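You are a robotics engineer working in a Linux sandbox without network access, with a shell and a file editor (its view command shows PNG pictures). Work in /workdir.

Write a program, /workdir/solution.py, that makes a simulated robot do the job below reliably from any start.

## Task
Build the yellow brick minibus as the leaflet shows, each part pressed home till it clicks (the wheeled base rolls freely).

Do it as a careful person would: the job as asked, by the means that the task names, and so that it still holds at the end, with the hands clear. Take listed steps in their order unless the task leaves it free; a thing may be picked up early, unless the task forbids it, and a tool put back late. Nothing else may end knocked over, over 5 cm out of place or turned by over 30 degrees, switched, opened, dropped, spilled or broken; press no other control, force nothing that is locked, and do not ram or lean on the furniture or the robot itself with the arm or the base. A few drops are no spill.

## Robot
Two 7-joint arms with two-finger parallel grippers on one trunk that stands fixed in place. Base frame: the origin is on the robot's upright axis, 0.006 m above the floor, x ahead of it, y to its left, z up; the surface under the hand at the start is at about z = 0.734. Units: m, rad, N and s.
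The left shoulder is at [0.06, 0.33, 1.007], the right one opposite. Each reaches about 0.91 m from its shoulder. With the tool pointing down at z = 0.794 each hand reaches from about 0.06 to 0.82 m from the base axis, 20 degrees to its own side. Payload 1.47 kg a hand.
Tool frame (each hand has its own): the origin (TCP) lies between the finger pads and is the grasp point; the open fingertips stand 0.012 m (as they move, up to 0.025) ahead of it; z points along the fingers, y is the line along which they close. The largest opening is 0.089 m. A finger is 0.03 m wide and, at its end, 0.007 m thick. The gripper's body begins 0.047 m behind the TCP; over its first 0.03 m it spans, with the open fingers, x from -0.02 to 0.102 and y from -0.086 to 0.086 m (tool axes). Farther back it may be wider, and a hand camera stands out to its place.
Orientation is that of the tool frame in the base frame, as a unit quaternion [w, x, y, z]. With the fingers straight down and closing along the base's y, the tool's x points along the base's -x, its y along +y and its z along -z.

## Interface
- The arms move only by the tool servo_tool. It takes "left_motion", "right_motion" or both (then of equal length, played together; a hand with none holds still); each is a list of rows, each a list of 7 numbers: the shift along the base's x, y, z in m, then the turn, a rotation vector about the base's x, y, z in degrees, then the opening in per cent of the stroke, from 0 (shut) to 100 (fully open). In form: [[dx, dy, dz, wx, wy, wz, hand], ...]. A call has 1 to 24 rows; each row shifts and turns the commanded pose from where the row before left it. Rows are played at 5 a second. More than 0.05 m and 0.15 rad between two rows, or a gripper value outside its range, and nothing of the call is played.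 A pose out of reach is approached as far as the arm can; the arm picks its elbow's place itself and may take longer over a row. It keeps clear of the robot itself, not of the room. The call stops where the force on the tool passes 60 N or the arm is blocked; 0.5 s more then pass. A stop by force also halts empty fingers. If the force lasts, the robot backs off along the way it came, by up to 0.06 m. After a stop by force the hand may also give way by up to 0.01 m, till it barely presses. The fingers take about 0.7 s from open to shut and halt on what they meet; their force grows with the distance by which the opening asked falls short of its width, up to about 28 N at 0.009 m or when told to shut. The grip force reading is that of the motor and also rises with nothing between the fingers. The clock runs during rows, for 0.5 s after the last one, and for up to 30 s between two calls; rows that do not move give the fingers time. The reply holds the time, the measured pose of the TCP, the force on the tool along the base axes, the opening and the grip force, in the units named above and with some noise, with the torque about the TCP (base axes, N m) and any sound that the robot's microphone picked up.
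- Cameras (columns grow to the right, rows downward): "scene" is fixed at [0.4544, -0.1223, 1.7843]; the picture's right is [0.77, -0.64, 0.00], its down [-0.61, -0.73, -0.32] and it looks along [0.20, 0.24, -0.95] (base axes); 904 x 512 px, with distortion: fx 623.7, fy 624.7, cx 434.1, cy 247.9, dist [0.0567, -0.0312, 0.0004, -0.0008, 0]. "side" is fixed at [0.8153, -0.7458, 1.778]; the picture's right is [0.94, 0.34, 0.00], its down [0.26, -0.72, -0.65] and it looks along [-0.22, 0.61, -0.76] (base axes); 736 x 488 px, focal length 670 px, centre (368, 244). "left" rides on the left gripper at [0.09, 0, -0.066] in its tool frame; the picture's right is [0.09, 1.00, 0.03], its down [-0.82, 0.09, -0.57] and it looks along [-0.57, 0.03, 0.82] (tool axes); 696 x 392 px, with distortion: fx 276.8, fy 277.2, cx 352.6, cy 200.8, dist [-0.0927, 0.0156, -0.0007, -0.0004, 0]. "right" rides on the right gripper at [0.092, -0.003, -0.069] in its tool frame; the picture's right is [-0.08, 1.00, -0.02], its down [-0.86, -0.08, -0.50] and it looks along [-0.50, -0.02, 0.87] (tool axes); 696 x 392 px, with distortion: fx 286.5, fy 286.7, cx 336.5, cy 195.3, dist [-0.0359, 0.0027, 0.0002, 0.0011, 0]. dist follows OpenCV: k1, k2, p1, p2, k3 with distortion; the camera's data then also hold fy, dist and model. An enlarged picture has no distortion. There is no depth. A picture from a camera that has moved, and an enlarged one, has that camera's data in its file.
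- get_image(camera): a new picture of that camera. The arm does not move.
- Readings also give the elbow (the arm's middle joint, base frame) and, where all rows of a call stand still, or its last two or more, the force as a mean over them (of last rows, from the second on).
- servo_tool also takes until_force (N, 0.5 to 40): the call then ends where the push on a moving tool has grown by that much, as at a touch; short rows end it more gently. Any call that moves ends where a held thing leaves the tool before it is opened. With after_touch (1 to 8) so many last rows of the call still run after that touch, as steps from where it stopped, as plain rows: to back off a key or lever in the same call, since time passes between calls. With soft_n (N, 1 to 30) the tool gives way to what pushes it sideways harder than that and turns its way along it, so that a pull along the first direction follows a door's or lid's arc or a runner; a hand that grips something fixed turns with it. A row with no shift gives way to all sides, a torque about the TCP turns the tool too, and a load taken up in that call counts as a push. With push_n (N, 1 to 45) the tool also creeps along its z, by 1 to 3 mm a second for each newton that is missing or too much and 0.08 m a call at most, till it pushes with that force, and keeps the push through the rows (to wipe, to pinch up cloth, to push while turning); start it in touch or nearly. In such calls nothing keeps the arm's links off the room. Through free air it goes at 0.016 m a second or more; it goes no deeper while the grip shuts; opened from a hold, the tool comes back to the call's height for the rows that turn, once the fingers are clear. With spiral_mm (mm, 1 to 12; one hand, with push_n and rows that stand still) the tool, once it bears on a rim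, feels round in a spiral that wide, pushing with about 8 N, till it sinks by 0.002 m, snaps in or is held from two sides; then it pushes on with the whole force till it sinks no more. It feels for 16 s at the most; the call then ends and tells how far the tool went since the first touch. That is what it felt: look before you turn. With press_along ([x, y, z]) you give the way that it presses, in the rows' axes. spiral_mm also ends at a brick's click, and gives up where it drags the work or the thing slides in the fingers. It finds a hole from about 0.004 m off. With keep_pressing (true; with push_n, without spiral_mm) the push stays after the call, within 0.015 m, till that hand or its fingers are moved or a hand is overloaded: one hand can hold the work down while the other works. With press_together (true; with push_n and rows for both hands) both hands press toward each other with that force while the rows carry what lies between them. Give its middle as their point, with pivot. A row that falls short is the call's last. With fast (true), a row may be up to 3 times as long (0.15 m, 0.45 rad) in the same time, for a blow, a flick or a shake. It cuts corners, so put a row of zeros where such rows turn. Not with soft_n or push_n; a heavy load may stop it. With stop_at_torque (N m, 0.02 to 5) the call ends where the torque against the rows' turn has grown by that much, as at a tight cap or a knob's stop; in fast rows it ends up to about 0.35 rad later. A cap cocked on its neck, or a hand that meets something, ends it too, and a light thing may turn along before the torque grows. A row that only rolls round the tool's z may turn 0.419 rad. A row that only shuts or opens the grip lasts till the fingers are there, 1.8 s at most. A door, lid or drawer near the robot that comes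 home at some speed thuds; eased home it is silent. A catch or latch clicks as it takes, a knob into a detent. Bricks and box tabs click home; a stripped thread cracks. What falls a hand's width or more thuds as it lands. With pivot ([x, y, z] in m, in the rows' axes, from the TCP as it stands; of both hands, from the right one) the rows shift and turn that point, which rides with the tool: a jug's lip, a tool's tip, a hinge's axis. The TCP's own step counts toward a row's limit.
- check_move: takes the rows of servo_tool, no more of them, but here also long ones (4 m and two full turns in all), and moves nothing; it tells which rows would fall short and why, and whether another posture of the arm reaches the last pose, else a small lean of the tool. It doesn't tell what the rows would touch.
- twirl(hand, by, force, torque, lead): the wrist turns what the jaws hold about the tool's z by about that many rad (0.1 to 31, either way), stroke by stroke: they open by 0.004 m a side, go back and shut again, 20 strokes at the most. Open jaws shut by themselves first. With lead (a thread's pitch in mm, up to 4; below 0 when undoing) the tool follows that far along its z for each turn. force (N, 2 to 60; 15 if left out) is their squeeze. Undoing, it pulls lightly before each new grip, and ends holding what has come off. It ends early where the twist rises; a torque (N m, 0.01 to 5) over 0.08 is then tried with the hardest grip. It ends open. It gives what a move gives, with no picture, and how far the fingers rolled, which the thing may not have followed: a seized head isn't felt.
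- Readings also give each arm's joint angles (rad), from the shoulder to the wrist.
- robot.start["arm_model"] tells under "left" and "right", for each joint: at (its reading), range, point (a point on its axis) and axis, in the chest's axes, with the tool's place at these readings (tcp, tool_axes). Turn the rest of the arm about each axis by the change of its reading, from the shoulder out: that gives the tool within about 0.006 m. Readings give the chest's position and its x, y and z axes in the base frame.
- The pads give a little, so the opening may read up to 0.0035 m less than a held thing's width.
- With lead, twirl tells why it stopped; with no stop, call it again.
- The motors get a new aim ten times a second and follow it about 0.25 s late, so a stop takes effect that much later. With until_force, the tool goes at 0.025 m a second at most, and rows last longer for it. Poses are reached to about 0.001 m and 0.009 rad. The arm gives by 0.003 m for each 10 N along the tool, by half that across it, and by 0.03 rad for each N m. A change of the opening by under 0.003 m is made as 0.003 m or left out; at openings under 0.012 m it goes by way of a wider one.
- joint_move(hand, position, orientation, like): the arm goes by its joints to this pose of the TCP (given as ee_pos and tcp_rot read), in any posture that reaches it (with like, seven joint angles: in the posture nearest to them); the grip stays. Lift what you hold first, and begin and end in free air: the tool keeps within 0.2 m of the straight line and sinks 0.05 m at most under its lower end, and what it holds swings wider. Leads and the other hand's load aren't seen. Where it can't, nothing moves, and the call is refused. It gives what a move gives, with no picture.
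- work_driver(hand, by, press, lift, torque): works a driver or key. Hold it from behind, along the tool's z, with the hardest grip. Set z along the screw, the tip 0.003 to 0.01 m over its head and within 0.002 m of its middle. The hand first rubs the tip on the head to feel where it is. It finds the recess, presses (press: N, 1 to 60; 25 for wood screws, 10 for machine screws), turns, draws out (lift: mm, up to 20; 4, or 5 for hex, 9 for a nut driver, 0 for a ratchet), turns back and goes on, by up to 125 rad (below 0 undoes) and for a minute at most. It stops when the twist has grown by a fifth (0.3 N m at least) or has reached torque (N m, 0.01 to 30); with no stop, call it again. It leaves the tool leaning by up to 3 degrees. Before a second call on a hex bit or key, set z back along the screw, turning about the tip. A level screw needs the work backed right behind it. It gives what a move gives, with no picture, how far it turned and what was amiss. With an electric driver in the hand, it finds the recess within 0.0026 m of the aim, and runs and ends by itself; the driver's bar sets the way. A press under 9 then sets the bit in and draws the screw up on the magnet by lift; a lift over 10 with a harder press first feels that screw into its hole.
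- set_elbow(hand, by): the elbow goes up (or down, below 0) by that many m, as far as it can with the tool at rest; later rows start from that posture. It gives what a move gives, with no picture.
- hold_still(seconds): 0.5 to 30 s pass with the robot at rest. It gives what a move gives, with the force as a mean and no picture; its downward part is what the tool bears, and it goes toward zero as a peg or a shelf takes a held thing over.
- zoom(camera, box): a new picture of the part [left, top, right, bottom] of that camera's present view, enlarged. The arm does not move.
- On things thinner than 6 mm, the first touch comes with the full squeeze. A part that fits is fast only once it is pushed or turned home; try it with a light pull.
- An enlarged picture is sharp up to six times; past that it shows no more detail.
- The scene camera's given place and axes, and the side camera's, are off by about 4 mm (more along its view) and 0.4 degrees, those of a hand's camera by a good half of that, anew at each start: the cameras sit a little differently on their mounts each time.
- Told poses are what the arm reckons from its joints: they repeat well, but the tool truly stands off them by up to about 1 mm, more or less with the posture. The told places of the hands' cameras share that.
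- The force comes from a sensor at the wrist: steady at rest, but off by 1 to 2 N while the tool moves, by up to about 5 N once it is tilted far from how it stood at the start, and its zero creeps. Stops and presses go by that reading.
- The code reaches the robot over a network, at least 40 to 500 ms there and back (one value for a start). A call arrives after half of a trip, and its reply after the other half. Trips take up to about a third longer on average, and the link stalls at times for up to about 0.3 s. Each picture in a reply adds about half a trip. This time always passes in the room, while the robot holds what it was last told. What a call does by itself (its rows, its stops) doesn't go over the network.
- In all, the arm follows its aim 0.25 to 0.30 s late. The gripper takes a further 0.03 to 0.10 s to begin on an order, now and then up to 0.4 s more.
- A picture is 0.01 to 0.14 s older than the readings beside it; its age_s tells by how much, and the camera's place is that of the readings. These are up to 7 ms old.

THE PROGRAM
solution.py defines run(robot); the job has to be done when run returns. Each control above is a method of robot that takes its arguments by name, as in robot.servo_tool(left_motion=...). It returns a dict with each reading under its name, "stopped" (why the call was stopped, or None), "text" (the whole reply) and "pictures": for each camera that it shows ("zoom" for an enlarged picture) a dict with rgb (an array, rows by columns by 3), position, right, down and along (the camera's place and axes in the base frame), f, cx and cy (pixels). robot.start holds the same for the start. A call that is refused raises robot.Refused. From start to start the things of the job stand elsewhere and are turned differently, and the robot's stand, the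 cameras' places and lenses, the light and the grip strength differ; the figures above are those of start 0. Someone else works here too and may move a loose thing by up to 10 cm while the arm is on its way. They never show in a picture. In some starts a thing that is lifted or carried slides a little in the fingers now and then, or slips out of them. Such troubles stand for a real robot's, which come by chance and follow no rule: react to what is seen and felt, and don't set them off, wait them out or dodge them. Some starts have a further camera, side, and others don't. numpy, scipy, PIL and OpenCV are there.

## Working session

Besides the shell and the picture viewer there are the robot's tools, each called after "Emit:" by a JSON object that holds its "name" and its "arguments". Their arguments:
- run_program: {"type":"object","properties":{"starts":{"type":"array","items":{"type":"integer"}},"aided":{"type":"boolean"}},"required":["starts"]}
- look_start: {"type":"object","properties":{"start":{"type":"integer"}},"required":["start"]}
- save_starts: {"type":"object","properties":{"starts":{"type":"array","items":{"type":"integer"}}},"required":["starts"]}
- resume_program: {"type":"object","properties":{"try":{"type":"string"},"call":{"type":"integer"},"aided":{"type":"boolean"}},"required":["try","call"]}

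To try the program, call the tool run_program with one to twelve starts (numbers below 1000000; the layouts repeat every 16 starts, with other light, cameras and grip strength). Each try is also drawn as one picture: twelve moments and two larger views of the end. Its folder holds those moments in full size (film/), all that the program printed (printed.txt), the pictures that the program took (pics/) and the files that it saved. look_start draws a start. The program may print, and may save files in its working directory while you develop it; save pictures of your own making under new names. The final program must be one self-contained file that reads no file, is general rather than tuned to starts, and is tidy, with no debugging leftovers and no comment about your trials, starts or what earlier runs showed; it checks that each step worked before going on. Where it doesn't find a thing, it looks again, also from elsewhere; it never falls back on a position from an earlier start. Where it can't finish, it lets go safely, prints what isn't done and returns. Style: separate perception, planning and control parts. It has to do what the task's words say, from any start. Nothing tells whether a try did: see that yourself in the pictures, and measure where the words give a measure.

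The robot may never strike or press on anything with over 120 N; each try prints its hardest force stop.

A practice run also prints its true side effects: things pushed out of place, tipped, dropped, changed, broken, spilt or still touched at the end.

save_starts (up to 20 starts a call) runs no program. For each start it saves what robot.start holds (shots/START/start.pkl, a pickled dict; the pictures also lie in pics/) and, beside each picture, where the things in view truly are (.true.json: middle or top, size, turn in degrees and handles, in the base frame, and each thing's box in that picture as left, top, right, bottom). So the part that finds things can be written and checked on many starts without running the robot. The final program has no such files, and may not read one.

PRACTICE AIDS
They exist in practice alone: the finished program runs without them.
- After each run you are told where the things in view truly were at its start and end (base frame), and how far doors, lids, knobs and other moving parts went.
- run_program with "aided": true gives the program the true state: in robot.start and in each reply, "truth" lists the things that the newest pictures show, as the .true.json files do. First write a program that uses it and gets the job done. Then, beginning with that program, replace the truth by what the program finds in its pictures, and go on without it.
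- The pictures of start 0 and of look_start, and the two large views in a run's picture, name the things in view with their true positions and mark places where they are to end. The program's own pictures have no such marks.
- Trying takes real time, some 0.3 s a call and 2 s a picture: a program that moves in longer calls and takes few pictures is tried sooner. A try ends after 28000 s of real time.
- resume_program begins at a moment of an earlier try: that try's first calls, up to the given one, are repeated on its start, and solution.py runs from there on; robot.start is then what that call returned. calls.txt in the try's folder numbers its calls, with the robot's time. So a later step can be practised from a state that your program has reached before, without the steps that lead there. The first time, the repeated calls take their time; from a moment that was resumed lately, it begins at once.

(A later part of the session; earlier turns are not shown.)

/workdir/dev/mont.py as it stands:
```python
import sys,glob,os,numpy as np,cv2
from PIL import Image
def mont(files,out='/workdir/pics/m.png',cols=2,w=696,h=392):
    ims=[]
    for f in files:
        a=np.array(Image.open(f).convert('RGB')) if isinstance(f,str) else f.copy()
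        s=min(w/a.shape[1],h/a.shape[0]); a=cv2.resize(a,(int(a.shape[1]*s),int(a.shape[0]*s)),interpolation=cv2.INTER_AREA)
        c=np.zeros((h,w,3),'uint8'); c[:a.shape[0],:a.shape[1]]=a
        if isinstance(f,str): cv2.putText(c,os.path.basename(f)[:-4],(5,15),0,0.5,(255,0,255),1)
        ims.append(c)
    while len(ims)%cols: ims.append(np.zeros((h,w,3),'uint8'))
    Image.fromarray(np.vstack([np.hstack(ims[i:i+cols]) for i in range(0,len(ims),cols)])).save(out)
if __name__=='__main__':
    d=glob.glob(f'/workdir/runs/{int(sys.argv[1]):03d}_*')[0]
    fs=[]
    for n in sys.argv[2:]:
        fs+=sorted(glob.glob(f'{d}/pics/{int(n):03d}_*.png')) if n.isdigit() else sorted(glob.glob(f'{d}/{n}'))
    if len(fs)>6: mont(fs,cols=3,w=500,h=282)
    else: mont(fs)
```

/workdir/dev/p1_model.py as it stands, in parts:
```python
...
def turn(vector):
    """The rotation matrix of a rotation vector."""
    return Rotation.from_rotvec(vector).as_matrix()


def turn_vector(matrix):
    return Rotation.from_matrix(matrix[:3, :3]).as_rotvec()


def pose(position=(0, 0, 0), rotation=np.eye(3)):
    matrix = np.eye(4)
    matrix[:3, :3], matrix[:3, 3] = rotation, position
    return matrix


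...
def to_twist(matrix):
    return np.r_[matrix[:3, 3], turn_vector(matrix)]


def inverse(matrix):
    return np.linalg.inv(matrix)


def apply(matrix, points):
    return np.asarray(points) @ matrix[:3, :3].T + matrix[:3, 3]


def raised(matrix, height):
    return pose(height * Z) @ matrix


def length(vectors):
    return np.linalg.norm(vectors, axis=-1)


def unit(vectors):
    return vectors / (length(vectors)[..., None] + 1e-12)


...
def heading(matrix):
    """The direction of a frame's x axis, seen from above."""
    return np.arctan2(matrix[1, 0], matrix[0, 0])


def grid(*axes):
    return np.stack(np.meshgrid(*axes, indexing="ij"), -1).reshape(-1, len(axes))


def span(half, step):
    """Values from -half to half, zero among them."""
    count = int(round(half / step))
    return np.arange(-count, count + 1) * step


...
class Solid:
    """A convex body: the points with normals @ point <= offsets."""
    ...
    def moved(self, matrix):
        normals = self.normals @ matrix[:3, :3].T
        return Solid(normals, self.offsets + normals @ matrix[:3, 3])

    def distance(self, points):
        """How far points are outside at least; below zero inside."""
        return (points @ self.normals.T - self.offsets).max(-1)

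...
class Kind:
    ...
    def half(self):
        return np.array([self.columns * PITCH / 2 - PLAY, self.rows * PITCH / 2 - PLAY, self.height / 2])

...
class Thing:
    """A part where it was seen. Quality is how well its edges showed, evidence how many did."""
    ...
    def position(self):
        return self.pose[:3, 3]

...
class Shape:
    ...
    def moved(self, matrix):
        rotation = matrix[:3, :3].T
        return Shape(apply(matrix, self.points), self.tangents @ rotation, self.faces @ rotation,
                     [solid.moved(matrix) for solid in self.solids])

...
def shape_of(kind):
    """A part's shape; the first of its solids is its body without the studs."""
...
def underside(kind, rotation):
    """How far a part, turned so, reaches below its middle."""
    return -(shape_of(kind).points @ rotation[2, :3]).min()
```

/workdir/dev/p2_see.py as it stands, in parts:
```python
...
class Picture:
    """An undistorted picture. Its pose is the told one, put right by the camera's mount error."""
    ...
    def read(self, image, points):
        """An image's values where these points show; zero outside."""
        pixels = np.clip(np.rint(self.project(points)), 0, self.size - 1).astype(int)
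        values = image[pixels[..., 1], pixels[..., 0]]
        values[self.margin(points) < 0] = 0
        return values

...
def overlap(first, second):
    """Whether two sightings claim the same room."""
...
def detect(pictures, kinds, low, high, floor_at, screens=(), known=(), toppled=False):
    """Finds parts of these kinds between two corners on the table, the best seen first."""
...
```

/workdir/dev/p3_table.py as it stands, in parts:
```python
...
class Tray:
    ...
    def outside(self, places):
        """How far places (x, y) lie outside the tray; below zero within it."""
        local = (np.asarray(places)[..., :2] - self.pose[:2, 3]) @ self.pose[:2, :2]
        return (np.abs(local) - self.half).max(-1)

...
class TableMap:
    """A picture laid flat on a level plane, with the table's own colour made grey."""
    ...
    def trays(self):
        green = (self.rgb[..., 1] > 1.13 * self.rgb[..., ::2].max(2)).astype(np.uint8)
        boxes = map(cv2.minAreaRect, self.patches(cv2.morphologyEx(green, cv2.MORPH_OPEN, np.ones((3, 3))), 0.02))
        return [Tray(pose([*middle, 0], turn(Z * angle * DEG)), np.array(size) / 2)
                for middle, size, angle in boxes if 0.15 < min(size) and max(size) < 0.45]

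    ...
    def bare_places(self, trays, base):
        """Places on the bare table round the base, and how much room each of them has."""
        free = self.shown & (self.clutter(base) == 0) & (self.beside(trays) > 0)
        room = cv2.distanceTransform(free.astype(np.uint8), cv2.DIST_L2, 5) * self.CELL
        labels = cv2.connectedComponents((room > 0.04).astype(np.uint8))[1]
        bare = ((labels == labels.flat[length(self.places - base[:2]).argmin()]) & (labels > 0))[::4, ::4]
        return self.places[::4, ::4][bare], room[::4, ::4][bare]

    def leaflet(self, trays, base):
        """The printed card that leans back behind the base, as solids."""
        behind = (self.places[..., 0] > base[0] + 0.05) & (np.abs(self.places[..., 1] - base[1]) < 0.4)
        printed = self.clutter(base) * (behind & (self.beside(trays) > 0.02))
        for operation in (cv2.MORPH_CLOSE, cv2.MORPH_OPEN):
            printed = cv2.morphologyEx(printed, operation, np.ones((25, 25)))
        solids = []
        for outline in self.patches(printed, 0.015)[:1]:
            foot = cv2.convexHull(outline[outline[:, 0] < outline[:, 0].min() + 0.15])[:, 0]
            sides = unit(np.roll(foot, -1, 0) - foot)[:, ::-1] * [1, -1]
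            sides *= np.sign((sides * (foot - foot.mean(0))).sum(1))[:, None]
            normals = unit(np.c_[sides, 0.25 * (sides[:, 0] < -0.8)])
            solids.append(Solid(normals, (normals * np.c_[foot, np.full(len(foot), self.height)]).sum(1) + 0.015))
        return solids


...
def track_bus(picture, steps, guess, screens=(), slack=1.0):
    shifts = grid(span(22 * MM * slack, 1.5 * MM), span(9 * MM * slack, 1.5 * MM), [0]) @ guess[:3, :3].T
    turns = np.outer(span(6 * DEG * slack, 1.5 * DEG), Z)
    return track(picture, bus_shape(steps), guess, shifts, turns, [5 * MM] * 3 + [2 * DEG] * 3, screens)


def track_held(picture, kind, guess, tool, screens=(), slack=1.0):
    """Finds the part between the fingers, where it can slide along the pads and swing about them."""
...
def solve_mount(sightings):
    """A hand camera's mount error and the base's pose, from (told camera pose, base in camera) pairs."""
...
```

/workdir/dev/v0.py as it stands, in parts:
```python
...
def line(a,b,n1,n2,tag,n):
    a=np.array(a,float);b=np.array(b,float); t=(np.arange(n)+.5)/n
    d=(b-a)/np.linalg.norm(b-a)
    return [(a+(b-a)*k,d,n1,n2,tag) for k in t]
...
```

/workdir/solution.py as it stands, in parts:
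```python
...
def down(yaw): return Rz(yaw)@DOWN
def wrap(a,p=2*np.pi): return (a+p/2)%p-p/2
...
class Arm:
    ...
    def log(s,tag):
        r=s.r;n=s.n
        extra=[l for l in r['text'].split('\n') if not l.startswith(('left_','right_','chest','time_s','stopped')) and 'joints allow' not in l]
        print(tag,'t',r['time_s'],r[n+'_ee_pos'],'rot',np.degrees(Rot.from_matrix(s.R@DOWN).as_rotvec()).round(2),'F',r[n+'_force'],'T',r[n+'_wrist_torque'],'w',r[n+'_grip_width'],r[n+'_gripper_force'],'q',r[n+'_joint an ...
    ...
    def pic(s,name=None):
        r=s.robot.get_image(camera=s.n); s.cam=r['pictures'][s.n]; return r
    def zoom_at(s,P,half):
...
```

View /workdir/pics/m.png

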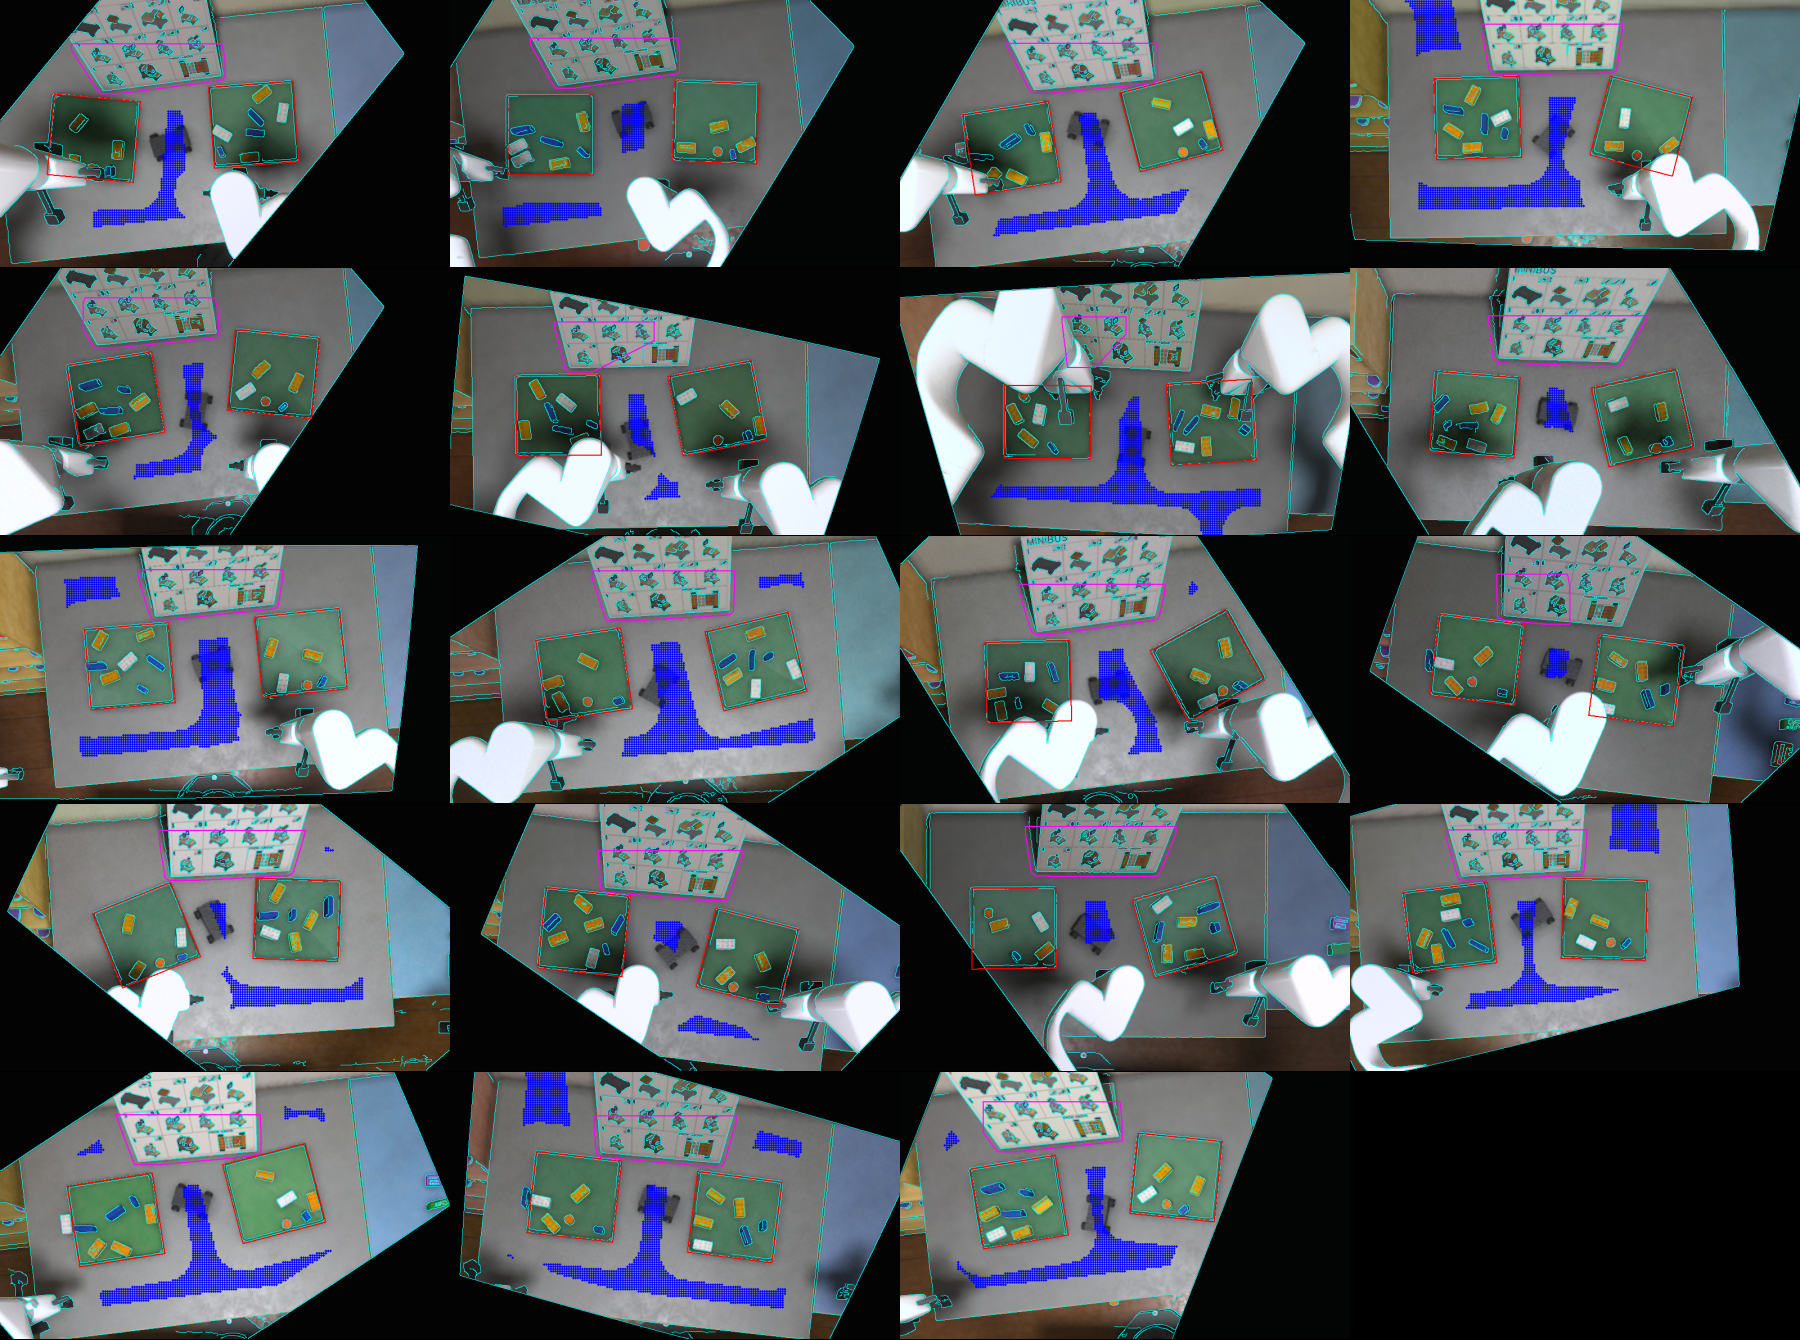

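```bash
cd /workdir && python3 - <<'EOF'
s=open('dev/p3_table.py').read()
s=s.replace('''        for operation in (cv2.MORPH_CLOSE, cv2.MORPH_OPEN):
            printed = cv2.morphologyEx(printed, operation, np.ones((25, 25)))
''','''        for operation, size in ((cv2.MORPH_CLOSE, 39), (cv2.MORPH_OPEN, 25)):
            printed = cv2.morphologyEx(printed, operation, np.ones((size, size)))
''')
open('dev/p3_table.py','w').write(s)
EOF
cat > dev/p4_plan.py <<'EOF'
# ======================================================================================
# Planning
# ======================================================================================

STROKE = 88.7 * MM
PAD_HALF = 15 * MM
POINT_DOWN = np.diag([1.0, -1.0, -1.0])
RELEASE_GAP = 3 * MM
IMPOSSIBLE = 1000.0
REGRASP_COST = 6.0


@dataclass
class World:
    """What is known of the table and the things on it."""
    table: float = 0.738
    bus: np.ndarray = None
    built: tuple = ()
    loose: list = field(default_factory=list)
    trays: list = field(default_factory=list)
    leaflet: list = field(default_factory=list)
    bare: np.ndarray = None
    room: np.ndarray = None

    def floor_at(self, place):
        return self.table + TRAY_FLOOR * any(tray.outside(place) < 0 for tray in self.trays)

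    def wanted(self):
        return [step.kind for step in LEAFLET if step not in self.built]

    def obstacles(self, near, but=None, with_bus=True):
        solids = [wall for tray in self.trays for wall in tray.solids(self.table)] + self.leaflet
        solids += [solid.moved(thing.pose) for thing in self.loose if thing is not but for solid in bulk_of(thing.kind)]
        if with_bus:
            solids += [solid.moved(self.bus) for solid in bus_bulk(self.built)]
        return [solid for solid in solids if solid.distance(near) < 0.2]

    def skyline(self, start, end):
        """The height of the tallest thing that may stand along a way."""
        way = np.linspace(start[:2], end[:2], 20)
        top = self.table + TRAY_FLOOR + 2 * LEVEL + STUD_HEIGHT
        for thing in self.loose + [Thing(step.kind, self.bus @ step.seat) for step in self.built]:
            if length(way - thing.position[:2]).min() < 0.16:
                top = max(top, apply(thing.pose, shape_of(thing.kind).points)[:, 2].max())
        return top


@lru_cache(None)
def bulk_of(kind):
    """A part as an obstacle: its body, and a slab round its studs."""
    top = kind.half[2]
    return [shape_of(kind).solids[0], Solid.box([*kind.studs.min(0) - STUD_RADIUS, 0],
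                                                [*kind.studs.max(0) + STUD_RADIUS, top + STUD_HEIGHT])]


def bus_bulk(steps):
    return bulk_of(BASE) + [solid.moved(step.seat) for step in steps for solid in bulk_of(step.kind)]


def fingertip(opening):
    """How far the fingertips stand ahead of the TCP: they swing forward as the fingers shut."""
    swing = 0.0355 - (STROKE - opening) / 2
    return np.sqrt(0.055 ** 2 - swing ** 2) - 0.030


def finger_blocks(inner, outer):
    """The corners of the boxes that the fingers fill between two openings (tool frame)."""
    tip = max(fingertip(inner), fingertip(outer))
    blocks = [((-PAD_HALF, inner / 2, tip - 0.044), (PAD_HALF, outer / 2 + 0.007, tip)),
              ((-0.013, inner / 2, tip - 0.044), (0.013, outer / 2 + 0.013, tip - 0.010)),
              ((-0.020, inner / 2 + 0.003, -0.047), (0.020, outer / 2 + 0.032, tip - 0.042))]
    return blocks + [((x0, -y1, z0), (x1, -y0, z1)) for (x0, y0, z0), (x1, y1, z1) in blocks]


@lru_cache(None)
def hand_points(inner, outer):
    """Points that fill the fingers, the gripper's body, its camera and the wrist (tool frame)."""
    def fill(low, high, step):
        return grid(*[np.linspace(a, b, int((b - a) / step) + 2) for a, b in zip(low, high)])

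    body = [((-0.025, -0.086, -0.08), (0.025, 0.086, -0.047)), ((0.06, -0.025, -0.11), (0.12, 0.025, -0.047)),
            ((-0.06, -0.06, -0.25), (0.06, 0.06, -0.08))]
    steps = [7 * MM, 9 * MM, 15 * MM] * 2 + [0.04, 0.03, 0.07]
    return np.vstack([fill(*block, step) for block, step in zip(finger_blocks(inner, outer) + body, steps)])


def finger_screens(tool, opening):
    """The fingers as solids that hide things from the hand's camera."""
    spare = np.array([1.5 * MM, 0, 1.5 * MM])
    return [Solid.box(low - spare, high + spare).moved(tool)
            for low, high in finger_blocks(opening + 1 * MM, opening + 3 * MM)]


def clearance(points, solids):
    return min([solid.distance(points).min() for solid in solids], default=1.0)


def bearing(shoulder, place):
    return np.arctan2(place[1] - shoulder[1], place[0] - shoulder[0])


def wrist_angle(shoulder, tool):
    """The hand's turn from the middle of its range, where its camera is on the far side."""
    return wrap(heading(tool) - bearing(shoulder, tool[:3, 3]))


def hand_down(shoulder, place, angle=0.0, lean=0.0):
    """A tool pose at this wrist angle; a lean lifts the camera and tips the fingers toward it."""
    return pose(place, turn(Z * (bearing(shoulder, place) + angle)) @ POINT_DOWN @ turn(Y * lean))


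def strain(shoulder, tool):
    """A cost that grows as the arm nears full stretch or its wrist nears the end of its range."""
    axis = tool[:3, 2]
    back = shoulder - (tool[:3, 3] - 0.247 * axis)
    stretch = length(back - 0.076 * unit(back - axis * (back @ axis)))
    return (np.interp(stretch, [0.15, 0.22, 0.54, 0.595, 0.612, 0.62, 1], [IMPOSSIBLE, 0, 0, 1, 8, 100, 9000])
            + np.interp(abs(wrist_angle(shoulder, tool)) / DEG, [0, 95, 130, 145, 150], [0, 0.4, 2, 12, IMPOSSIBLE]))


@dataclass(eq=False)
class Grasp:
    """A way to hold a part: the tool's pose in the part's frame and the width between the pads."""
    tool: np.ndarray
    width: float
    cost: float
    square: bool


def grasp_at(angle, offset, tip_height, width, cost, lean=0.0, roll=0.0):
    rotation = turn(Z * angle) @ turn(X * roll) @ POINT_DOWN @ turn(Y * lean)
    tips = turn(Z * angle) @ [offset + 6 * MM * np.tan(lean), 0, tip_height + PAD_HALF * abs(np.sin(lean))]
    return Grasp(pose(tips - fingertip(width) * rotation[:, 2], rotation), width,
                 cost + 3 * abs(lean) + 40 * abs(roll), lean == 0 and roll == 0)


@lru_cache(None)
def grasps_of(kind):
    """The ways to take an upright part from above."""
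    if kind is BASE:
        return [grasp_at(angle, 0, -8 * MM, 2 * kind.half[1], 0, lean * DEG, roll * DEG)
                for angle, lean, roll in itertools.product((0, np.pi), (0, 15, 28, 40), (0, 7, -7))]
    grasps = []
    heights = (7, 13, 22, 29) if kind.form == "window" else (3.5, 6.5, 10, 13.5)
    for angle in np.arange(0, 360, 22.5 if kind.form == "round" else 90):
        breadth, reach = kind.half[:2] if angle % 180 == 0 else kind.half[1::-1]
        by_lip = kind.form == "slope" and angle % 180 == 0
        offsets = [0] if kind.form == "round" else span(max(breadth - 10 * MM, 14 * MM), 7 * MM)
        for offset, height, lean in itertools.product(offsets, [2] if by_lip else heights, (0, 14, 26, 38)):
            cost = 40 * abs(offset) + 3 * (height * MM / kind.height) ** 2 + 3 * by_lip
            grasps.append(grasp_at(angle * DEG, offset, height * MM - kind.half[2], 2 * reach, cost, lean * DEG))
    return grasps


@lru_cache(None)
def bearing_point(step):
    """The middle of the studs that take a part (bus frame)."""
    sockets = apply(step.seat, np.c_[step.kind.cells, np.full(len(step.kind.cells), -step.kind.half[2])])
    below = [(BASE, np.eye(4))] + [(other.kind, other.seat) for other in LEAFLET]
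    studs = np.vstack([apply(seat, np.c_[kind.studs, np.full(len(kind.studs), kind.half[2])]) for kind, seat in below])
    return sockets[length(sockets[:, None] - studs).min(1) < MM].mean(0)


def plan_seating(world, step, shoulder, hold, width):
    """The cost of pressing a part home with this hold (tool in the part's frame), and its seat."""
    options = []
    for likeness in step.kind.likenesses:
        seat = step.seat @ likeness
        tool = seat @ hold
        margin = clearance(apply(tool, hand_points(width, width + 2 * RELEASE_GAP)), bus_bulk(world.built))
        along = apply(inverse(hold), shape_of(step.kind).points)[:, 0]
        pinch = np.clip([along.min(), along.max()], -PAD_HALF, PAD_HALF)
        lever = apply(inverse(tool), bearing_point(step))[:2] - [pinch.mean(), 0]
        cost = (np.interp(margin / MM, [0, 0.8, 2], [IMPOSSIBLE, 5, 0]) + (length(lever) / (2.5 * MM)) ** 2
                + np.interp(np.ptp(pinch) / MM, [8, 15], [10, 0]) + strain(shoulder, world.bus @ tool))
        options.append((cost, seat))
    return min(options, key=lambda option: option[0])


@dataclass
class Pick:
    cost: float
    thing: Thing
    side: str
    grasp: Grasp
    opening: float
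    direct: bool

    @property
    def tool(self):
        return self.thing.pose @ self.grasp.tool


def plan_pick(world, things, shoulders, step=None, shunned=()):
    """The best way to pick up one of these things; direct if it can be seated as it is held."""
    options = []
    for thing, (side, shoulder) in itertools.product(things, shoulders.items()):
        for grasp in grasps_of(thing.kind):
            tool = thing.pose @ grasp.tool
            failures = sum(np.abs(to_twist(inverse(other) @ tool) / ([0.012] * 3 + [0.2] * 3)).max() < 1 for other in shunned)
            crossing = 30 * max(0, -np.sign(shoulder[1]) * thing.position[1] - 0.05)
            options.append((grasp.cost + strain(shoulder, tool) + 8 * failures + crossing, thing, side, grasp))
    obstacles = {thing: world.obstacles(thing.position, thing, thing.kind is not BASE) for thing in things}
    best = None
    for cost, thing, side, grasp in sorted(options, key=lambda option: option[0]):
        if cost >= (best.cost if best else IMPOSSIBLE):
            break
        seating = 0.0
        if step:
            seating = plan_seating(world, step, shoulders[side], grasp.tool, grasp.width)[0] if grasp.square else IMPOSSIBLE
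        cost += min(seating, REGRASP_COST)
        for gap in (9 * MM, 5 * MM, 3 * MM, 2 * MM):
            points = apply(thing.pose @ grasp.tool, hand_points(grasp.width, grasp.width + 2 * gap))
            margin = min(gap, clearance(points, obstacles[thing]))
            total = cost + np.interp(margin / MM, [-4, 0, 1, 2, 3, 5, 9], [200, 30, 9, 3.5, 1.5, 0.3, 0])
            if best is None or total < best.cost:
                best = Pick(total, thing, side, grasp, grasp.width + 2 * gap, seating < REGRASP_COST)
    return best


def plan_work_spot(world, shoulders):
    """Where the base is best built on: on bare table in easy reach of both arms, rolling crosswise."""
    far = np.max([length(world.bare - shoulder[:2]) for shoulder in shoulders.values()], 0)
    cost = np.interp(far, [0.45, 0.55, 0.6, 0.66, 1.5], [0, 0.3, 1.3, 8, 300])
    cost += np.interp(world.room, [0, 0.08, 0.1, 0.13, 0.2], [100, 8, 2, 0.3, 0])
    return world.bare[cost.argmin()]


def plan_free_spot(world, shoulder, near):
    """A bare place in easy reach where a part can be put down and taken anew."""
    room = np.min([world.room, length(world.bare - world.bus[:2, 3]) - 0.11]
                  + [length(world.bare - thing.position[:2]) - 0.04 for thing in world.loose], 0)
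    cost = np.interp(room, [-0.1, 0.05, 0.09], [300, 10, 0]) + 3 * length(world.bare - near[:2])
    cost += np.interp(length(world.bare - shoulder[:2]), [0, 0.3, 0.38, 0.55, 0.65, 1.5], [300, 5, 0, 0, 5, 300])
    return world.bare[cost.argmin()]


def plan_sidestep(step, built):
    """A small shift (bus frame) that keeps a part clear of its neighbours on the way down."""
    points = apply(step.seat, shape_of(step.kind).points) + 2 * STUD_HEIGHT * Z
    shifts = 2.5 * MM * np.array([0 * X, X, -X, Y, -Y])
    return max(shifts, key=lambda shift: round(min(2 * MM, clearance(points + shift, bus_bulk(built))), 4))


def plan_path(shoulder, start, goal, stride):
    """Tool poses along a straight way, with the wrist turning the way round that it can."""
    angles = [wrist_angle(shoulder, tool) for tool in (start, goal)]
    tilts = [turn_vector(inverse(hand_down(shoulder, tool[:3, 3], angle)) @ tool)
             for tool, angle in zip((start, goal), angles)]
    swing = wrap(bearing(shoulder, goal[:3, 3]) - bearing(shoulder, start[:3, 3])) + angles[1] - angles[0]
    rows = max(length(goal[:3, 3] - start[:3, 3]) / stride, (abs(swing) + length(tilts[1] - tilts[0])) / 0.11)
    speeds = np.ones(int(rows) + 1) if rows < 2 else np.r_[0.5, np.ones(int(rows)), 0.5]
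    path = []
    for share in np.cumsum(speeds) / speeds.sum():
        place, angle, tilt = (a + (b - a) * share for a, b in ((start[:3, 3], goal[:3, 3]), angles, tilts))
        path.append(hand_down(shoulder, place, angle) @ pose(rotation=turn(tilt)))
    return path


EOF
cat > dev/p5_ctl.py <<'EOF'
# ======================================================================================
# Control
# ======================================================================================

class Setback(Exception):
    """A step did not work out; it may be tried again."""


class Camera:
    def __init__(self, robot, name):
        self.robot, self.name = robot, name
        self.lens = robot.start["pictures"][name]
        self.size = np.array(self.lens["rgb"].shape[1::-1])
        self.mount = np.eye(4)
        self.told = Picture(self.lens, self.mount).told

    def pixels(self, points):
        """Where points show in the camera's own picture, with its distortion."""
        local = apply(inverse(self.told @ self.mount), points)
        flat = np.clip(local[:, :2] / np.maximum(local[:, 2:], 1e-3), -1.7, 1.7)
        k1, k2 = self.lens.get("dist", (0, 0))[:2]
        square = np.minimum((flat ** 2).sum(1, keepdims=True), 2.5)
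        return flat * (1 + k1 * square + k2 * square ** 2) * self.lens["f"] + [self.lens["cx"], self.lens["cy"]]

    def shoot(self, low=(0, 0), high=(np.inf, np.inf)):
        low = np.clip(low, 0, self.size - 40)
        box = np.r_[low, np.clip(high, low + 40, self.size)]
        return Picture(self.robot.zoom(camera=self.name, box=[int(v) for v in box])["pictures"]["zoom"], self.mount)

    def look_at(self, points):
        pixels = self.pixels(points)
        return self.shoot(pixels.min(0), pixels.max(0))

    def cover(self, points):
        """Overlapping enlarged pictures, sharp enough to show studs, that hold all these points."""
        pixels = self.pixels(points)
        pixels = pixels[((pixels > 0) & (pixels < self.size)).all(1)]
        if not len(pixels):
            return [self.shoot()]
        scale = self.lens["f"] / length(points.mean(0) - self.told[:3, 3])
        tile, rim = self.size * scale / (1.2 / MM), 0.045 * scale
        extent = np.ptp(pixels, axis=0) + 1
        pace = extent / np.ceil(extent / (tile - 2 * rim))
        middles = pixels.min(0) + (np.unique((pixels - pixels.min(0)) // pace, axis=0) + 0.5) * pace
        return [self.shoot(middle - tile / 2, middle + tile / 2) for middle in np.clip(middles, tile / 2, self.size - tile / 2)]


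class Arm:
    """One arm with its gripper and camera. All its moves start from the measured pose."""

    def __init__(self, robot, side):
        self.robot, self.side, self.reply = robot, side, robot.start
        self.shoulder = np.add(robot.start["chest position"], robot.start["arm_model"][side]["point"][0])
        self.camera = Camera(robot, side)
        self.bracket = inverse(self.tool) @ self.camera.told
        self.opening = STROKE
        self.parked = False

    @property
    def tool(self):
        w, x, y, z = self.reply[f"{self.side}_tcp_rot"]
        return pose(self.reply[f"{self.side}_ee_pos"], Rotation.from_quat([x, y, z, w]).as_matrix())

    @property
    def force(self):
        return np.array(self.reply[f"{self.side}_force"])

    @property
    def torque(self):
        return np.array(self.reply[f"{self.side}_wrist_torque"])

    @property
    def width(self):
        return float(np.clip(self.reply[f"{self.side}_grip_width"], 0, STROKE))

    @property
    def screens(self):
        return finger_screens(self.tool, self.width)

    def heard(self, sound):
        return any(line.startswith("heard") and sound in line for line in self.reply["text"].splitlines())

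    def look_at(self, points):
        self.camera.told = self.tool @ self.bracket
        return self.camera.look_at(points)

    def play(self, steps, **options):
        """Plays (shift, turn) steps; tells whether the robot ended them early."""
        rows = [[*map(float, step[:3]), *map(float, step[3:] / DEG), min(100.0, 100 * self.opening / STROKE)]
                for step in np.array(steps, float)]
        for first in range(0, len(rows), 24):
            self.reply = self.robot.servo_tool(**{f"{self.side}_motion": rows[first:first + 24]}, **options)
            if self.reply["stopped"]:
                return True
        return False

    def move(self, goal, stride=0.04, **options):
        self.parked = False
        path = [self.tool] + plan_path(self.shoulder, self.tool, goal, stride)
        return self.play([difference(before, after) for before, after in zip(path, path[1:])], **options)

    def feel(self, goal, force=3.0, stride=2 * MM):
        """Goes slowly toward a pose; tells whether it met something."""
        return self.move(goal, stride, until_force=force)

    def grip(self, opening):
        self.opening = opening
        self.play([np.zeros(6)])

    def park(self):
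        """Folds the arm out of the scene camera's way, elbow up."""
        if not self.parked:
            outward = turn(Z * 0.45 * np.sign(self.shoulder[1])) @ X
            goal = hand_down(self.shoulder, self.shoulder + 0.29 * outward + 0.013 * Z)
            x, y, z, w = Rotation.from_matrix(goal[:3, :3]).as_quat().tolist()
            try:
                self.reply = self.robot.joint_move(hand=self.side, position=goal[:3, 3].tolist(),
                                                   orientation=[w, x, y, z], like=[-0.45, -0.7, 0, 2.35, 0, 1.0, 0])
            except self.robot.Refused:
                self.move(goal)
            self.parked = True

    def press(self, point, most=46.0):
        """Presses straight down on a point till a click, then takes the load off again.

        The arm bends under the load, so each stroke also steers against drift, side force and
        torque. Tells whether it clicked.
        """
        start, aim = self.tool, self.tool
        lever = point - start[:3, 3]
        clicked = False
        for _ in range(16):
            missing = most - self.force[2]
            if clicked or missing < 1.5:
                break
            twist = self.torque - np.cross(lever, self.force)
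            step = difference(self.tool, start) + np.r_[0.6 * MM * self.force, 0.015 * twist]
            step = np.clip(step, *np.outer([-1, 1], [3 * MM] * 3 + [1 * DEG] * 3))
            step[2] = -np.clip(0.45 * MM * missing, 1.5 * MM, 4 * MM)
            self.play([step])
            aim = pose(aim[:3, 3] + step[:3], turn(step[3:]) @ aim[:3, :3])
            clicked = self.heard("click")
        self.play([difference(aim, self.tool) / 3] * 3)
        return clicked


def difference(before, after):
    """The shift and the turn, in base axes, from one pose to another."""
    return np.r_[after[:3, 3] - before[:3, 3], turn_vector(after[:3, :3] @ before[:3, :3].T)]


def levelled(place):
    """A pose turned by the least that makes its most upright axis plumb."""
    column = np.abs(place[2, :3]).argmax()
    axis = place[:3, column] * np.sign(place[2, column])
    return pose(place[:3, 3], turn(unit(np.cross(axis, Z)) * np.arccos(min(1.0, axis[2]))) @ place[:3, :3])


def around(place, radius, height=0.02):
    return place + grid(span(radius, radius), span(radius, radius), [-height, height])


EOF
cat > dev/p6_job.py <<'EOF'
# ======================================================================================
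# The job
# ======================================================================================

class Builder:
    def __init__(self, robot):
        self.robot = robot
        self.world = World()
        self.scene = Camera(robot, "scene")
        self.arms = {side: Arm(robot, side) for side in ("left", "right")}
        self.shoulders = {side: arm.shoulder for side, arm in self.arms.items()}
        self.failed_grasps = []

    # ---- getting about

    def travel(self, arm, goal, below=0.025, stride=0.04):
        """Goes to a pose over everything on the way; `below` is how far hand or load hang under the TCP."""
        for other in self.arms.values():
            if other is not arm:
                self.park(other)
        start = arm.tool
        safe = self.world.skyline(start[:3, 3], goal[:3, 3]) + below + 0.012
        stops = [raised(start, safe - start[2, 3])] if start[2, 3] < safe - 3 * MM else []
        stops += [raised(goal, safe - goal[2, 3])] if goal[2, 3] < safe - 3 * MM else []
        for stop in stops + [goal]:
            arm.move(stop, stride)
            if length(arm.tool[:3, 3] - stop[:3, 3]) > 0.01:
                raise Setback(f"the {arm.side} arm stopped on its way")

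    def park(self, arm):
        if not arm.parked:
            lift = self.world.table + 0.22 - arm.tool[2, 3]
            if lift > 0:
                arm.move(raised(arm.tool, lift))
            arm.park()

    # ---- looking

    def survey(self):
        """Maps the table and finds the base and the parts with the scene camera."""
        world = self.world
        for arm in self.arms.values():
            self.park(arm)
        overview = self.scene.shoot()
        world.trays = TableMap(overview, world.table + 0.75 * TRAY_RIM).trays()
        middles = np.array([tray.pose[:2, 3] for tray in world.trays])
        low, high = middles.min(0) - 0.23, middles.max(0) + 0.23
        pictures = self.scene.cover(grid(*map(np.linspace, low, high), [world.table]))
        wanted = world.wanted() + [BASE] * (world.bus is None)
        known = [] if world.bus is None else [Thing(BASE, world.bus)]
        world.loose = []
        for thing in detect(pictures, list(dict.fromkeys(wanted)), low, high, world.floor_at, known=known):
            if thing.kind in wanted:
                wanted.remove(thing.kind)
                thing.pose = levelled(thing.pose)
                if thing.kind is BASE:
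                    world.bus = thing.pose
                else:
                    world.loose.append(thing)
        self.overview, self.tiles = overview, pictures
        self.map_table(overview)

    def map_table(self, overview):
        world = self.world
        world.trays = TableMap(overview, world.table + 0.75 * TRAY_RIM).trays()
        table_map = TableMap(overview, world.table)
        world.bare, world.room = table_map.bare_places(world.trays, world.bus[:3, 3])
        world.leaflet = table_map.leaflet(world.trays, world.bus[:3, 3])

    def close_look(self, arm, thing, radius):
        """Looks at a thing and its neighbours with the hand's camera; gives the thing as seen now."""
        world = self.world
        picture = arm.look_at(around(thing.position, radius))
        kinds = [BASE] if thing.kind is BASE else list(dict.fromkeys(world.wanted()))
        known = [] if thing.kind is BASE else [Thing(BASE, world.bus)]
        middle = thing.position[:2]
        found = detect([picture], kinds, middle - radius - 0.02, middle + radius + 0.02, world.floor_at, arm.screens, known)
        found = [other for other in found if np.abs(other.position[:2] - middle).max() < radius and other.quality > 0.45
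                 and (picture.margin(apply(other.pose, shape_of(other.kind).points)) > 0).mean() > 0.95]
        for other in found:
            other.pose = levelled(other.pose)
        same = [other for other in found if other.kind is thing.kind
                and not any(old is not thing and length(old.position - other.position) < 0.012 for old in world.loose)]
        if not same:
            return None
        seen = min(same, key=lambda other: length(other.position - thing.position))
        if thing.kind is not BASE:
            world.loose = found + [old for old in world.loose
                                   if old is not thing and not any(overlap(old, other) for other in found)]
        return seen

    def calibrate(self, arm):
        """Finds how the hand's camera sits on its bracket, from several views of the base."""
        world = self.world
        sightings = []
        for angle, lean, height in ((0, 0, 0.09), (-75, 0, 0.07), (0, 32, 0.09), (75, 0, 0.07), (20, -18, 0.08)):
            goal = hand_down(arm.shoulder, world.bus[:3, 3] + height * Z, angle * DEG, lean * DEG)
            goal[:2, 3] -= 0.08 * goal[:2, 2]
            self.travel(arm, goal)
            picture = arm.look_at(apply(world.bus, 1.25 * shape_of(BASE).points))
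            place, quality = track_bus(picture, (), world.bus, arm.screens)
            if quality > GOOD_MATCH:
                sightings.append((picture.told, inverse(picture.pose) @ place))
        if len(sightings) < 4:
            raise Setback("the base was lost from view")
        mount, bus, misfit = solve_mount(sightings)
        if misfit > 3:
            raise Setback("the views of the base disagree")
        arm.camera.mount, world.bus = mount, levelled(bus)
        world.table = bus[2, 3] + PLATE / 2 - DECK

    # ---- handling

    def approach(self, things, step=None):
        """Brings a hand over one of these things and settles, from close by, how to take it."""
        world = self.world
        pick = plan_pick(world, things, self.shoulders, step, self.failed_grasps)
        for _ in range(5):
            if pick is None:
                raise Setback(f"the {things[0].kind.name} is out of reach")
            arm = self.arms[pick.side]
            arm.opening = STROKE
            hover = raised(pick.tool, 0.07)
            self.travel(arm, hover)
            seen = self.close_look(arm, pick.thing, 0.085) or self.close_look(arm, pick.thing, 0.15)
            if seen is None:
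                raise Setback(f"the {pick.thing.kind.name} is not where it was")
            pick = plan_pick(world, [seen], self.shoulders, step, self.failed_grasps)
            if pick and pick.side == arm.side:
                change = difference(hover, raised(pick.tool, 0.07))
                if length(change[:3]) < 0.025 and length(change[3:]) < 20 * DEG:
                    return pick
        raise Setback(f"no steady view of the {things[0].kind.name}")

    def take(self, pick):
        """Shuts the fingers on a thing; gives the thing's pose in the tool frame."""
        arm, name = self.arms[pick.side], pick.thing.kind.name
        arm.opening = pick.opening
        arm.move(raised(pick.tool, 0.05), 0.008)
        arm.feel(raised(pick.tool, 5 * MM), 5, 5 * MM) or arm.feel(pick.tool, 5, 2.5 * MM)
        if length(arm.tool[:3, 3] - pick.tool[:3, 3]) < 3 * MM:
            arm.grip(0)
            if abs(arm.width - pick.grasp.width) < 4 * MM:
                self.world.loose = [thing for thing in self.world.loose if thing is not pick.thing]
                return inverse(arm.tool) @ pick.thing.pose
            arm.grip(pick.opening)
        self.failed_grasps.append(pick.tool)
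        arm.move(raised(arm.tool, 0.06), 0.02)
        raise Setback(f"the fingers did not get hold of the {name}")

    def put_down(self, arm, kind, held, place):
        """Carries what the hand holds to a pose on the table, and lets go of it there."""
        goal = place @ inverse(held)
        below = max(0.025, goal[2, 3] - place[2, 3] + (DECK if kind is BASE else underside(kind, place)))
        self.travel(arm, raised(goal, 0.012), below, 0.025)
        arm.feel(raised(goal, -8 * MM))
        place = levelled(arm.tool @ held)
        arm.grip(min(STROKE, arm.width + 0.02))
        arm.move(raised(arm.tool, 0.06), 0.02)
        return place

    def prepare(self):
        """Sets the base down in easy reach and calibrates the cameras on it."""
        world = self.world
        self.survey()
        pick = self.approach([Thing(BASE, world.bus)])
        shift = pose(pick.thing.position - world.bus[:3, 3])
        self.scene.mount = inverse(self.scene.told) @ shift @ self.scene.told
        world.bus = pick.thing.pose
        world.table = world.bus[2, 3] + PLATE / 2 - DECK
        arm = self.arms[pick.side]
        held = self.take(pick)
        spot = np.r_[plan_work_spot(world, self.shoulders), world.bus[2, 3]]
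        places = [pose(spot, turn(Z * angle * DEG)) for angle in (90, -90)]
        world.bus = self.put_down(arm, BASE, held, min(places, key=lambda p: strain(arm.shoulder, p @ inverse(held))))
        for each in sorted(self.arms.values(), key=lambda each: each is not arm):
            self.calibrate(each)
        picture = self.scene.look_at(around(world.bus[:3, 3], 0.1))
        self.survey()

    def sight(self, arm, step, held, slack):
        """Measures the held part and the bus in one picture; gives the part's pose in the tool frame."""
        world, tool = self.world, arm.tool
        part, seat = tool @ held, world.bus @ step.seat
        points = shape_of(step.kind).points
        picture = arm.look_at(np.vstack([apply(part, 1.3 * points), apply(seat, 1.3 * points),
                                         around(seat[:3, 3] - step.kind.half[2] * Z, 0.03 + 0.03 * slack, 0.005)]))
        part, quality = track_held(picture, step.kind, part, tool, arm.screens, slack)
        if quality < GOOD_MATCH:
            raise Setback(f"the {step.kind.name} does not show in the hand")
        screens = arm.screens + [solid.moved(part) for solid in bulk_of(step.kind)]
        bus, quality = track_bus(picture, world.built, world.bus, screens, slack)
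        if quality < GOOD_MATCH:
            raise Setback("the bus is not where it was")
        world.bus = bus
        return inverse(tool) @ part

    def fit_part(self, arm, step, held, width):
        """Lines the held part up with its studs and presses it home."""
        world = self.world

        def goal(height, shift=0 * X):
            return world.bus @ pose(shift + height * Z) @ seat @ inverse(held)

        seat = plan_seating(world, step, arm.shoulder, inverse(held), width)[1]
        sidestep = plan_sidestep(step, world.built)
        foot = (world.bus @ seat)[2, 3] - step.kind.half[2]
        clear = max(0.0, world.skyline(world.bus[:3, 3], world.bus[:3, 3]) - foot) + 0.012
        self.travel(arm, goal(clear, sidestep), held[2, 3] + step.kind.half[2], 0.03)
        held = self.sight(arm, step, held, 1.0)
        if arm.feel(goal(STUD_HEIGHT + 5 * MM, sidestep), 4, 5 * MM):
            raise Setback(f"the {step.kind.name} met something on its way down")
        for _ in range(5):
            arm.move(goal(STUD_HEIGHT + 3 * MM))
            held = self.sight(arm, step, held, 0.3)
            arm.feel(goal(0), 4, 1.5 * MM)
            held = self.sight(arm, step, held, 0.3)
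            if arm.tool[2, 3] - goal(0)[2, 3] < STUD_HEIGHT - 0.8 * MM:
                break
        else:
            raise Setback(f"the {step.kind.name} does not find its studs")
        clicked = arm.press(apply(world.bus, bearing_point(step)))
        held = self.sight(arm, step, held, 0.5)
        arm.grip(width + 2 * RELEASE_GAP)
        arm.move(raised(arm.tool, 0.05), 0.015)
        if not clicked:
            raise Setback(f"the {step.kind.name} did not click")
        world.built += (step,)

    def build(self, step):
        world = self.world
        things = [thing for thing in world.loose if thing.kind is step.kind]
        for _ in range(3):
            pick = self.approach(things, step)
            arm = self.arms[pick.side]
            held = self.take(pick)
            if pick.direct:
                return self.fit_part(arm, step, held, pick.grasp.width)
            spot = np.r_[plan_free_spot(world, arm.shoulder, pick.thing.position), world.table + step.kind.half[2]]
            swing = turn(Z * (bearing(arm.shoulder, spot) - heading(arm.tool)))
            things = [Thing(step.kind, self.put_down(arm, step.kind, held, pose(spot, swing @ pick.thing.pose[:3, :3])))]
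            world.loose += things


def run(robot):
    builder = Builder(robot)
    builder.prepare()
    for step in LEAFLET:
        builder.build(step)
    for arm in builder.arms.values():
        builder.park(arm)
EOF
cat > dev/dbg.py <<'EOF'


# ---------------- development wrapper ----------------
import pickle, time as _time, traceback
np.set_printoptions(precision=2, suppress=True, linewidth=220)
_S = dict(n=0, t=0, log=[], fits=[], states={}, depth=0, truth=None)
def _tw(T):
    v = to_twist(T); return f'{(v[:3]*1000).round(2)}{(v[3:]/DEG).round(2)}'
def _ps(T): return f'{(T[:3,3]*1000).round(1)} h{heading(T)/DEG:.1f} t{np.degrees(np.arccos(min(1,abs(T[2,2])))):.1f}'
def _p(*a): print(f"{_S['n']:3d} {_S['t']:5.0f}", *a)
class _Rec:
    def __init__(s, r): s.r = r; s.start = r.start; s.Refused = r.Refused
    def __getattr__(s, name):
        def call(**k):
            _S['n'] += 1
            try: rep = getattr(s.r, name)(**k)
            except s.r.Refused as e:
                _p('REFUSED', name, e); _S['log'].append((name, k, str(e))); raise
            _S['t'] = rep.get('time_s', _S['t'])
            for c in rep.get('pictures', {}).values(): c['n'] = _S['n']
            _S['log'].append((name, k, {a: ({c: {x: y for x, y in d.items() if x != 'rgb'} for c, d in b.items()} if a == 'pictures' else b) for a, b in rep.items()}))
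            ex = [l for l in rep['text'].split('\n') if l.startswith('heard') or 'first touch' in l]
            st = rep.get('stopped')
            if ex or st and 'as much as was asked' not in st: _p('   !', ex, st)
            return rep
        return call
def _wrap(owner, name, after=None, before=None):
    g = globals(); f = g[name] if owner is None else getattr(owner, name)
    def w(*a, **k):
        if before: before(*a, **k)
        r = f(*a, **k)
        if after: after(r, *a, **k)
        return r
    if owner is None: g[name] = w
    else: setattr(owner, name, w)
_wrap(Picture, '__init__', lambda r, s, d, m: setattr(s, 'n', d.get('n', 0)))
_wrap(Setback, '__init__', lambda r, s, *a: _p('SETBACK', *a))
def _a(r, pics, kinds, *a, **k):
    _p('  detect', [f'{t.kind.name[:9]} {t.quality:.2f}' + '' * 0 + ('' if t.upright else ' LYING') for t in r])
    for p in pics: _S['fits'].append((p.n, p.pose, [(t.kind.name, t.pose, t.quality) for t in r]))
_wrap(None, 'detect', _a)
_wrap(None, 'track_bus', lambda r, p, steps, *a, **k: (_S['fits'].append((p.n, p.pose, [([LEAFLET.index(s) for s in steps], *r)])), _S.update(qb=r[1])))
_wrap(None, 'track_held', lambda r, p, kind, *a, **k: (_S['fits'].append((p.n, p.pose, [(kind.name, *r)])), _S.update(qh=r[1])))
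_wrap(None, 'solve_mount', lambda r, s: _p('  mount', _tw(r[0]), 'base', _ps(r[1]), 'misfit', round(r[2], 2), len(s)))
_wrap(None, 'plan_pick', lambda r, *a, **k: _p('  pick', r and f'{r.side} cost {r.cost:.1f} direct {r.direct} w {r.grasp.width*1000:.0f} open {r.opening*1000:.0f} at {_ps(r.thing.pose)} grasp {_ps(r.grasp.tool)}'))
def _a(r, b, arm, step, held, *a, **k):
    rel = min((inverse(b.world.bus) @ arm.tool @ r @ inverse(step.seat @ l) for l in step.kind.likenesses), key=lambda T: length(turn_vector(T)))
    c = pose(bearing_point(step))
    _p(f"  sight q {_S['qh']:.2f} {_S['qb']:.2f} off", _tw(inverse(c) @ rel @ c), 'dheld', _tw(r @ inverse(held)), 'bus', _ps(b.world.bus), 'F', arm.force)
_wrap(Builder, 'sight', _a)
_wrap(Arm, 'press', lambda r, *a, **k: _S.update(pr=None), lambda s, *a, **k: _S.update(pr=s.tool))
_wrap(Arm, 'play', lambda r, s, steps, **k: _S.get('pr') is not None and _p('     press', (np.sum(steps, 0) / ([MM]*3+[DEG]*3)).round(1), (difference(_S['pr'], s.tool) / ([MM]*3+[DEG]*3)).round(1), s.force, s.torque))
_wrap(Builder, 'build', None, lambda b, step: _p('STEP', LEAFLET.index(step), step.title))
_wrap(Builder, 'take', lambda r, b, pick: _p('  took w', round(b.arms[pick.side].width*1000, 1), 'err', _tw(inverse(pick.tool) @ b.arms[pick.side].tool), 'F', b.arms[pick.side].force))
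_run = run
def run(robot):
    t = _time.time(); c = _time.process_time(); rec = _Rec(robot)
    try: _run(rec)
    except Exception: print(traceback.format_exc()[-900:])
    pickle.dump(({k: v for k, v in robot.start.items()}, _S['log'], _S['fits']), open('log.pkl', 'wb'))
    robot.get_image(camera='scene')
    print('real', round(_time.time() - t), 'cpu', round(_time.process_time() - c))
    print(' ' * 2600)
EOF
cat > dev/build.sh <<'EOF'
#!/bin/bash
# build.sh [final]
cd /workdir; cat dev/p[0-9]_*.py > solution.py
[ "$1" = final ] || cat dev/dbg.py >> solution.py
python3 -c "import runpy; runpy.run_path('solution.py')" && wc -l solution.py
EOF
chmod +x dev/build.sh; bash dev/build.sh
```

```text
1410 solution.py
```

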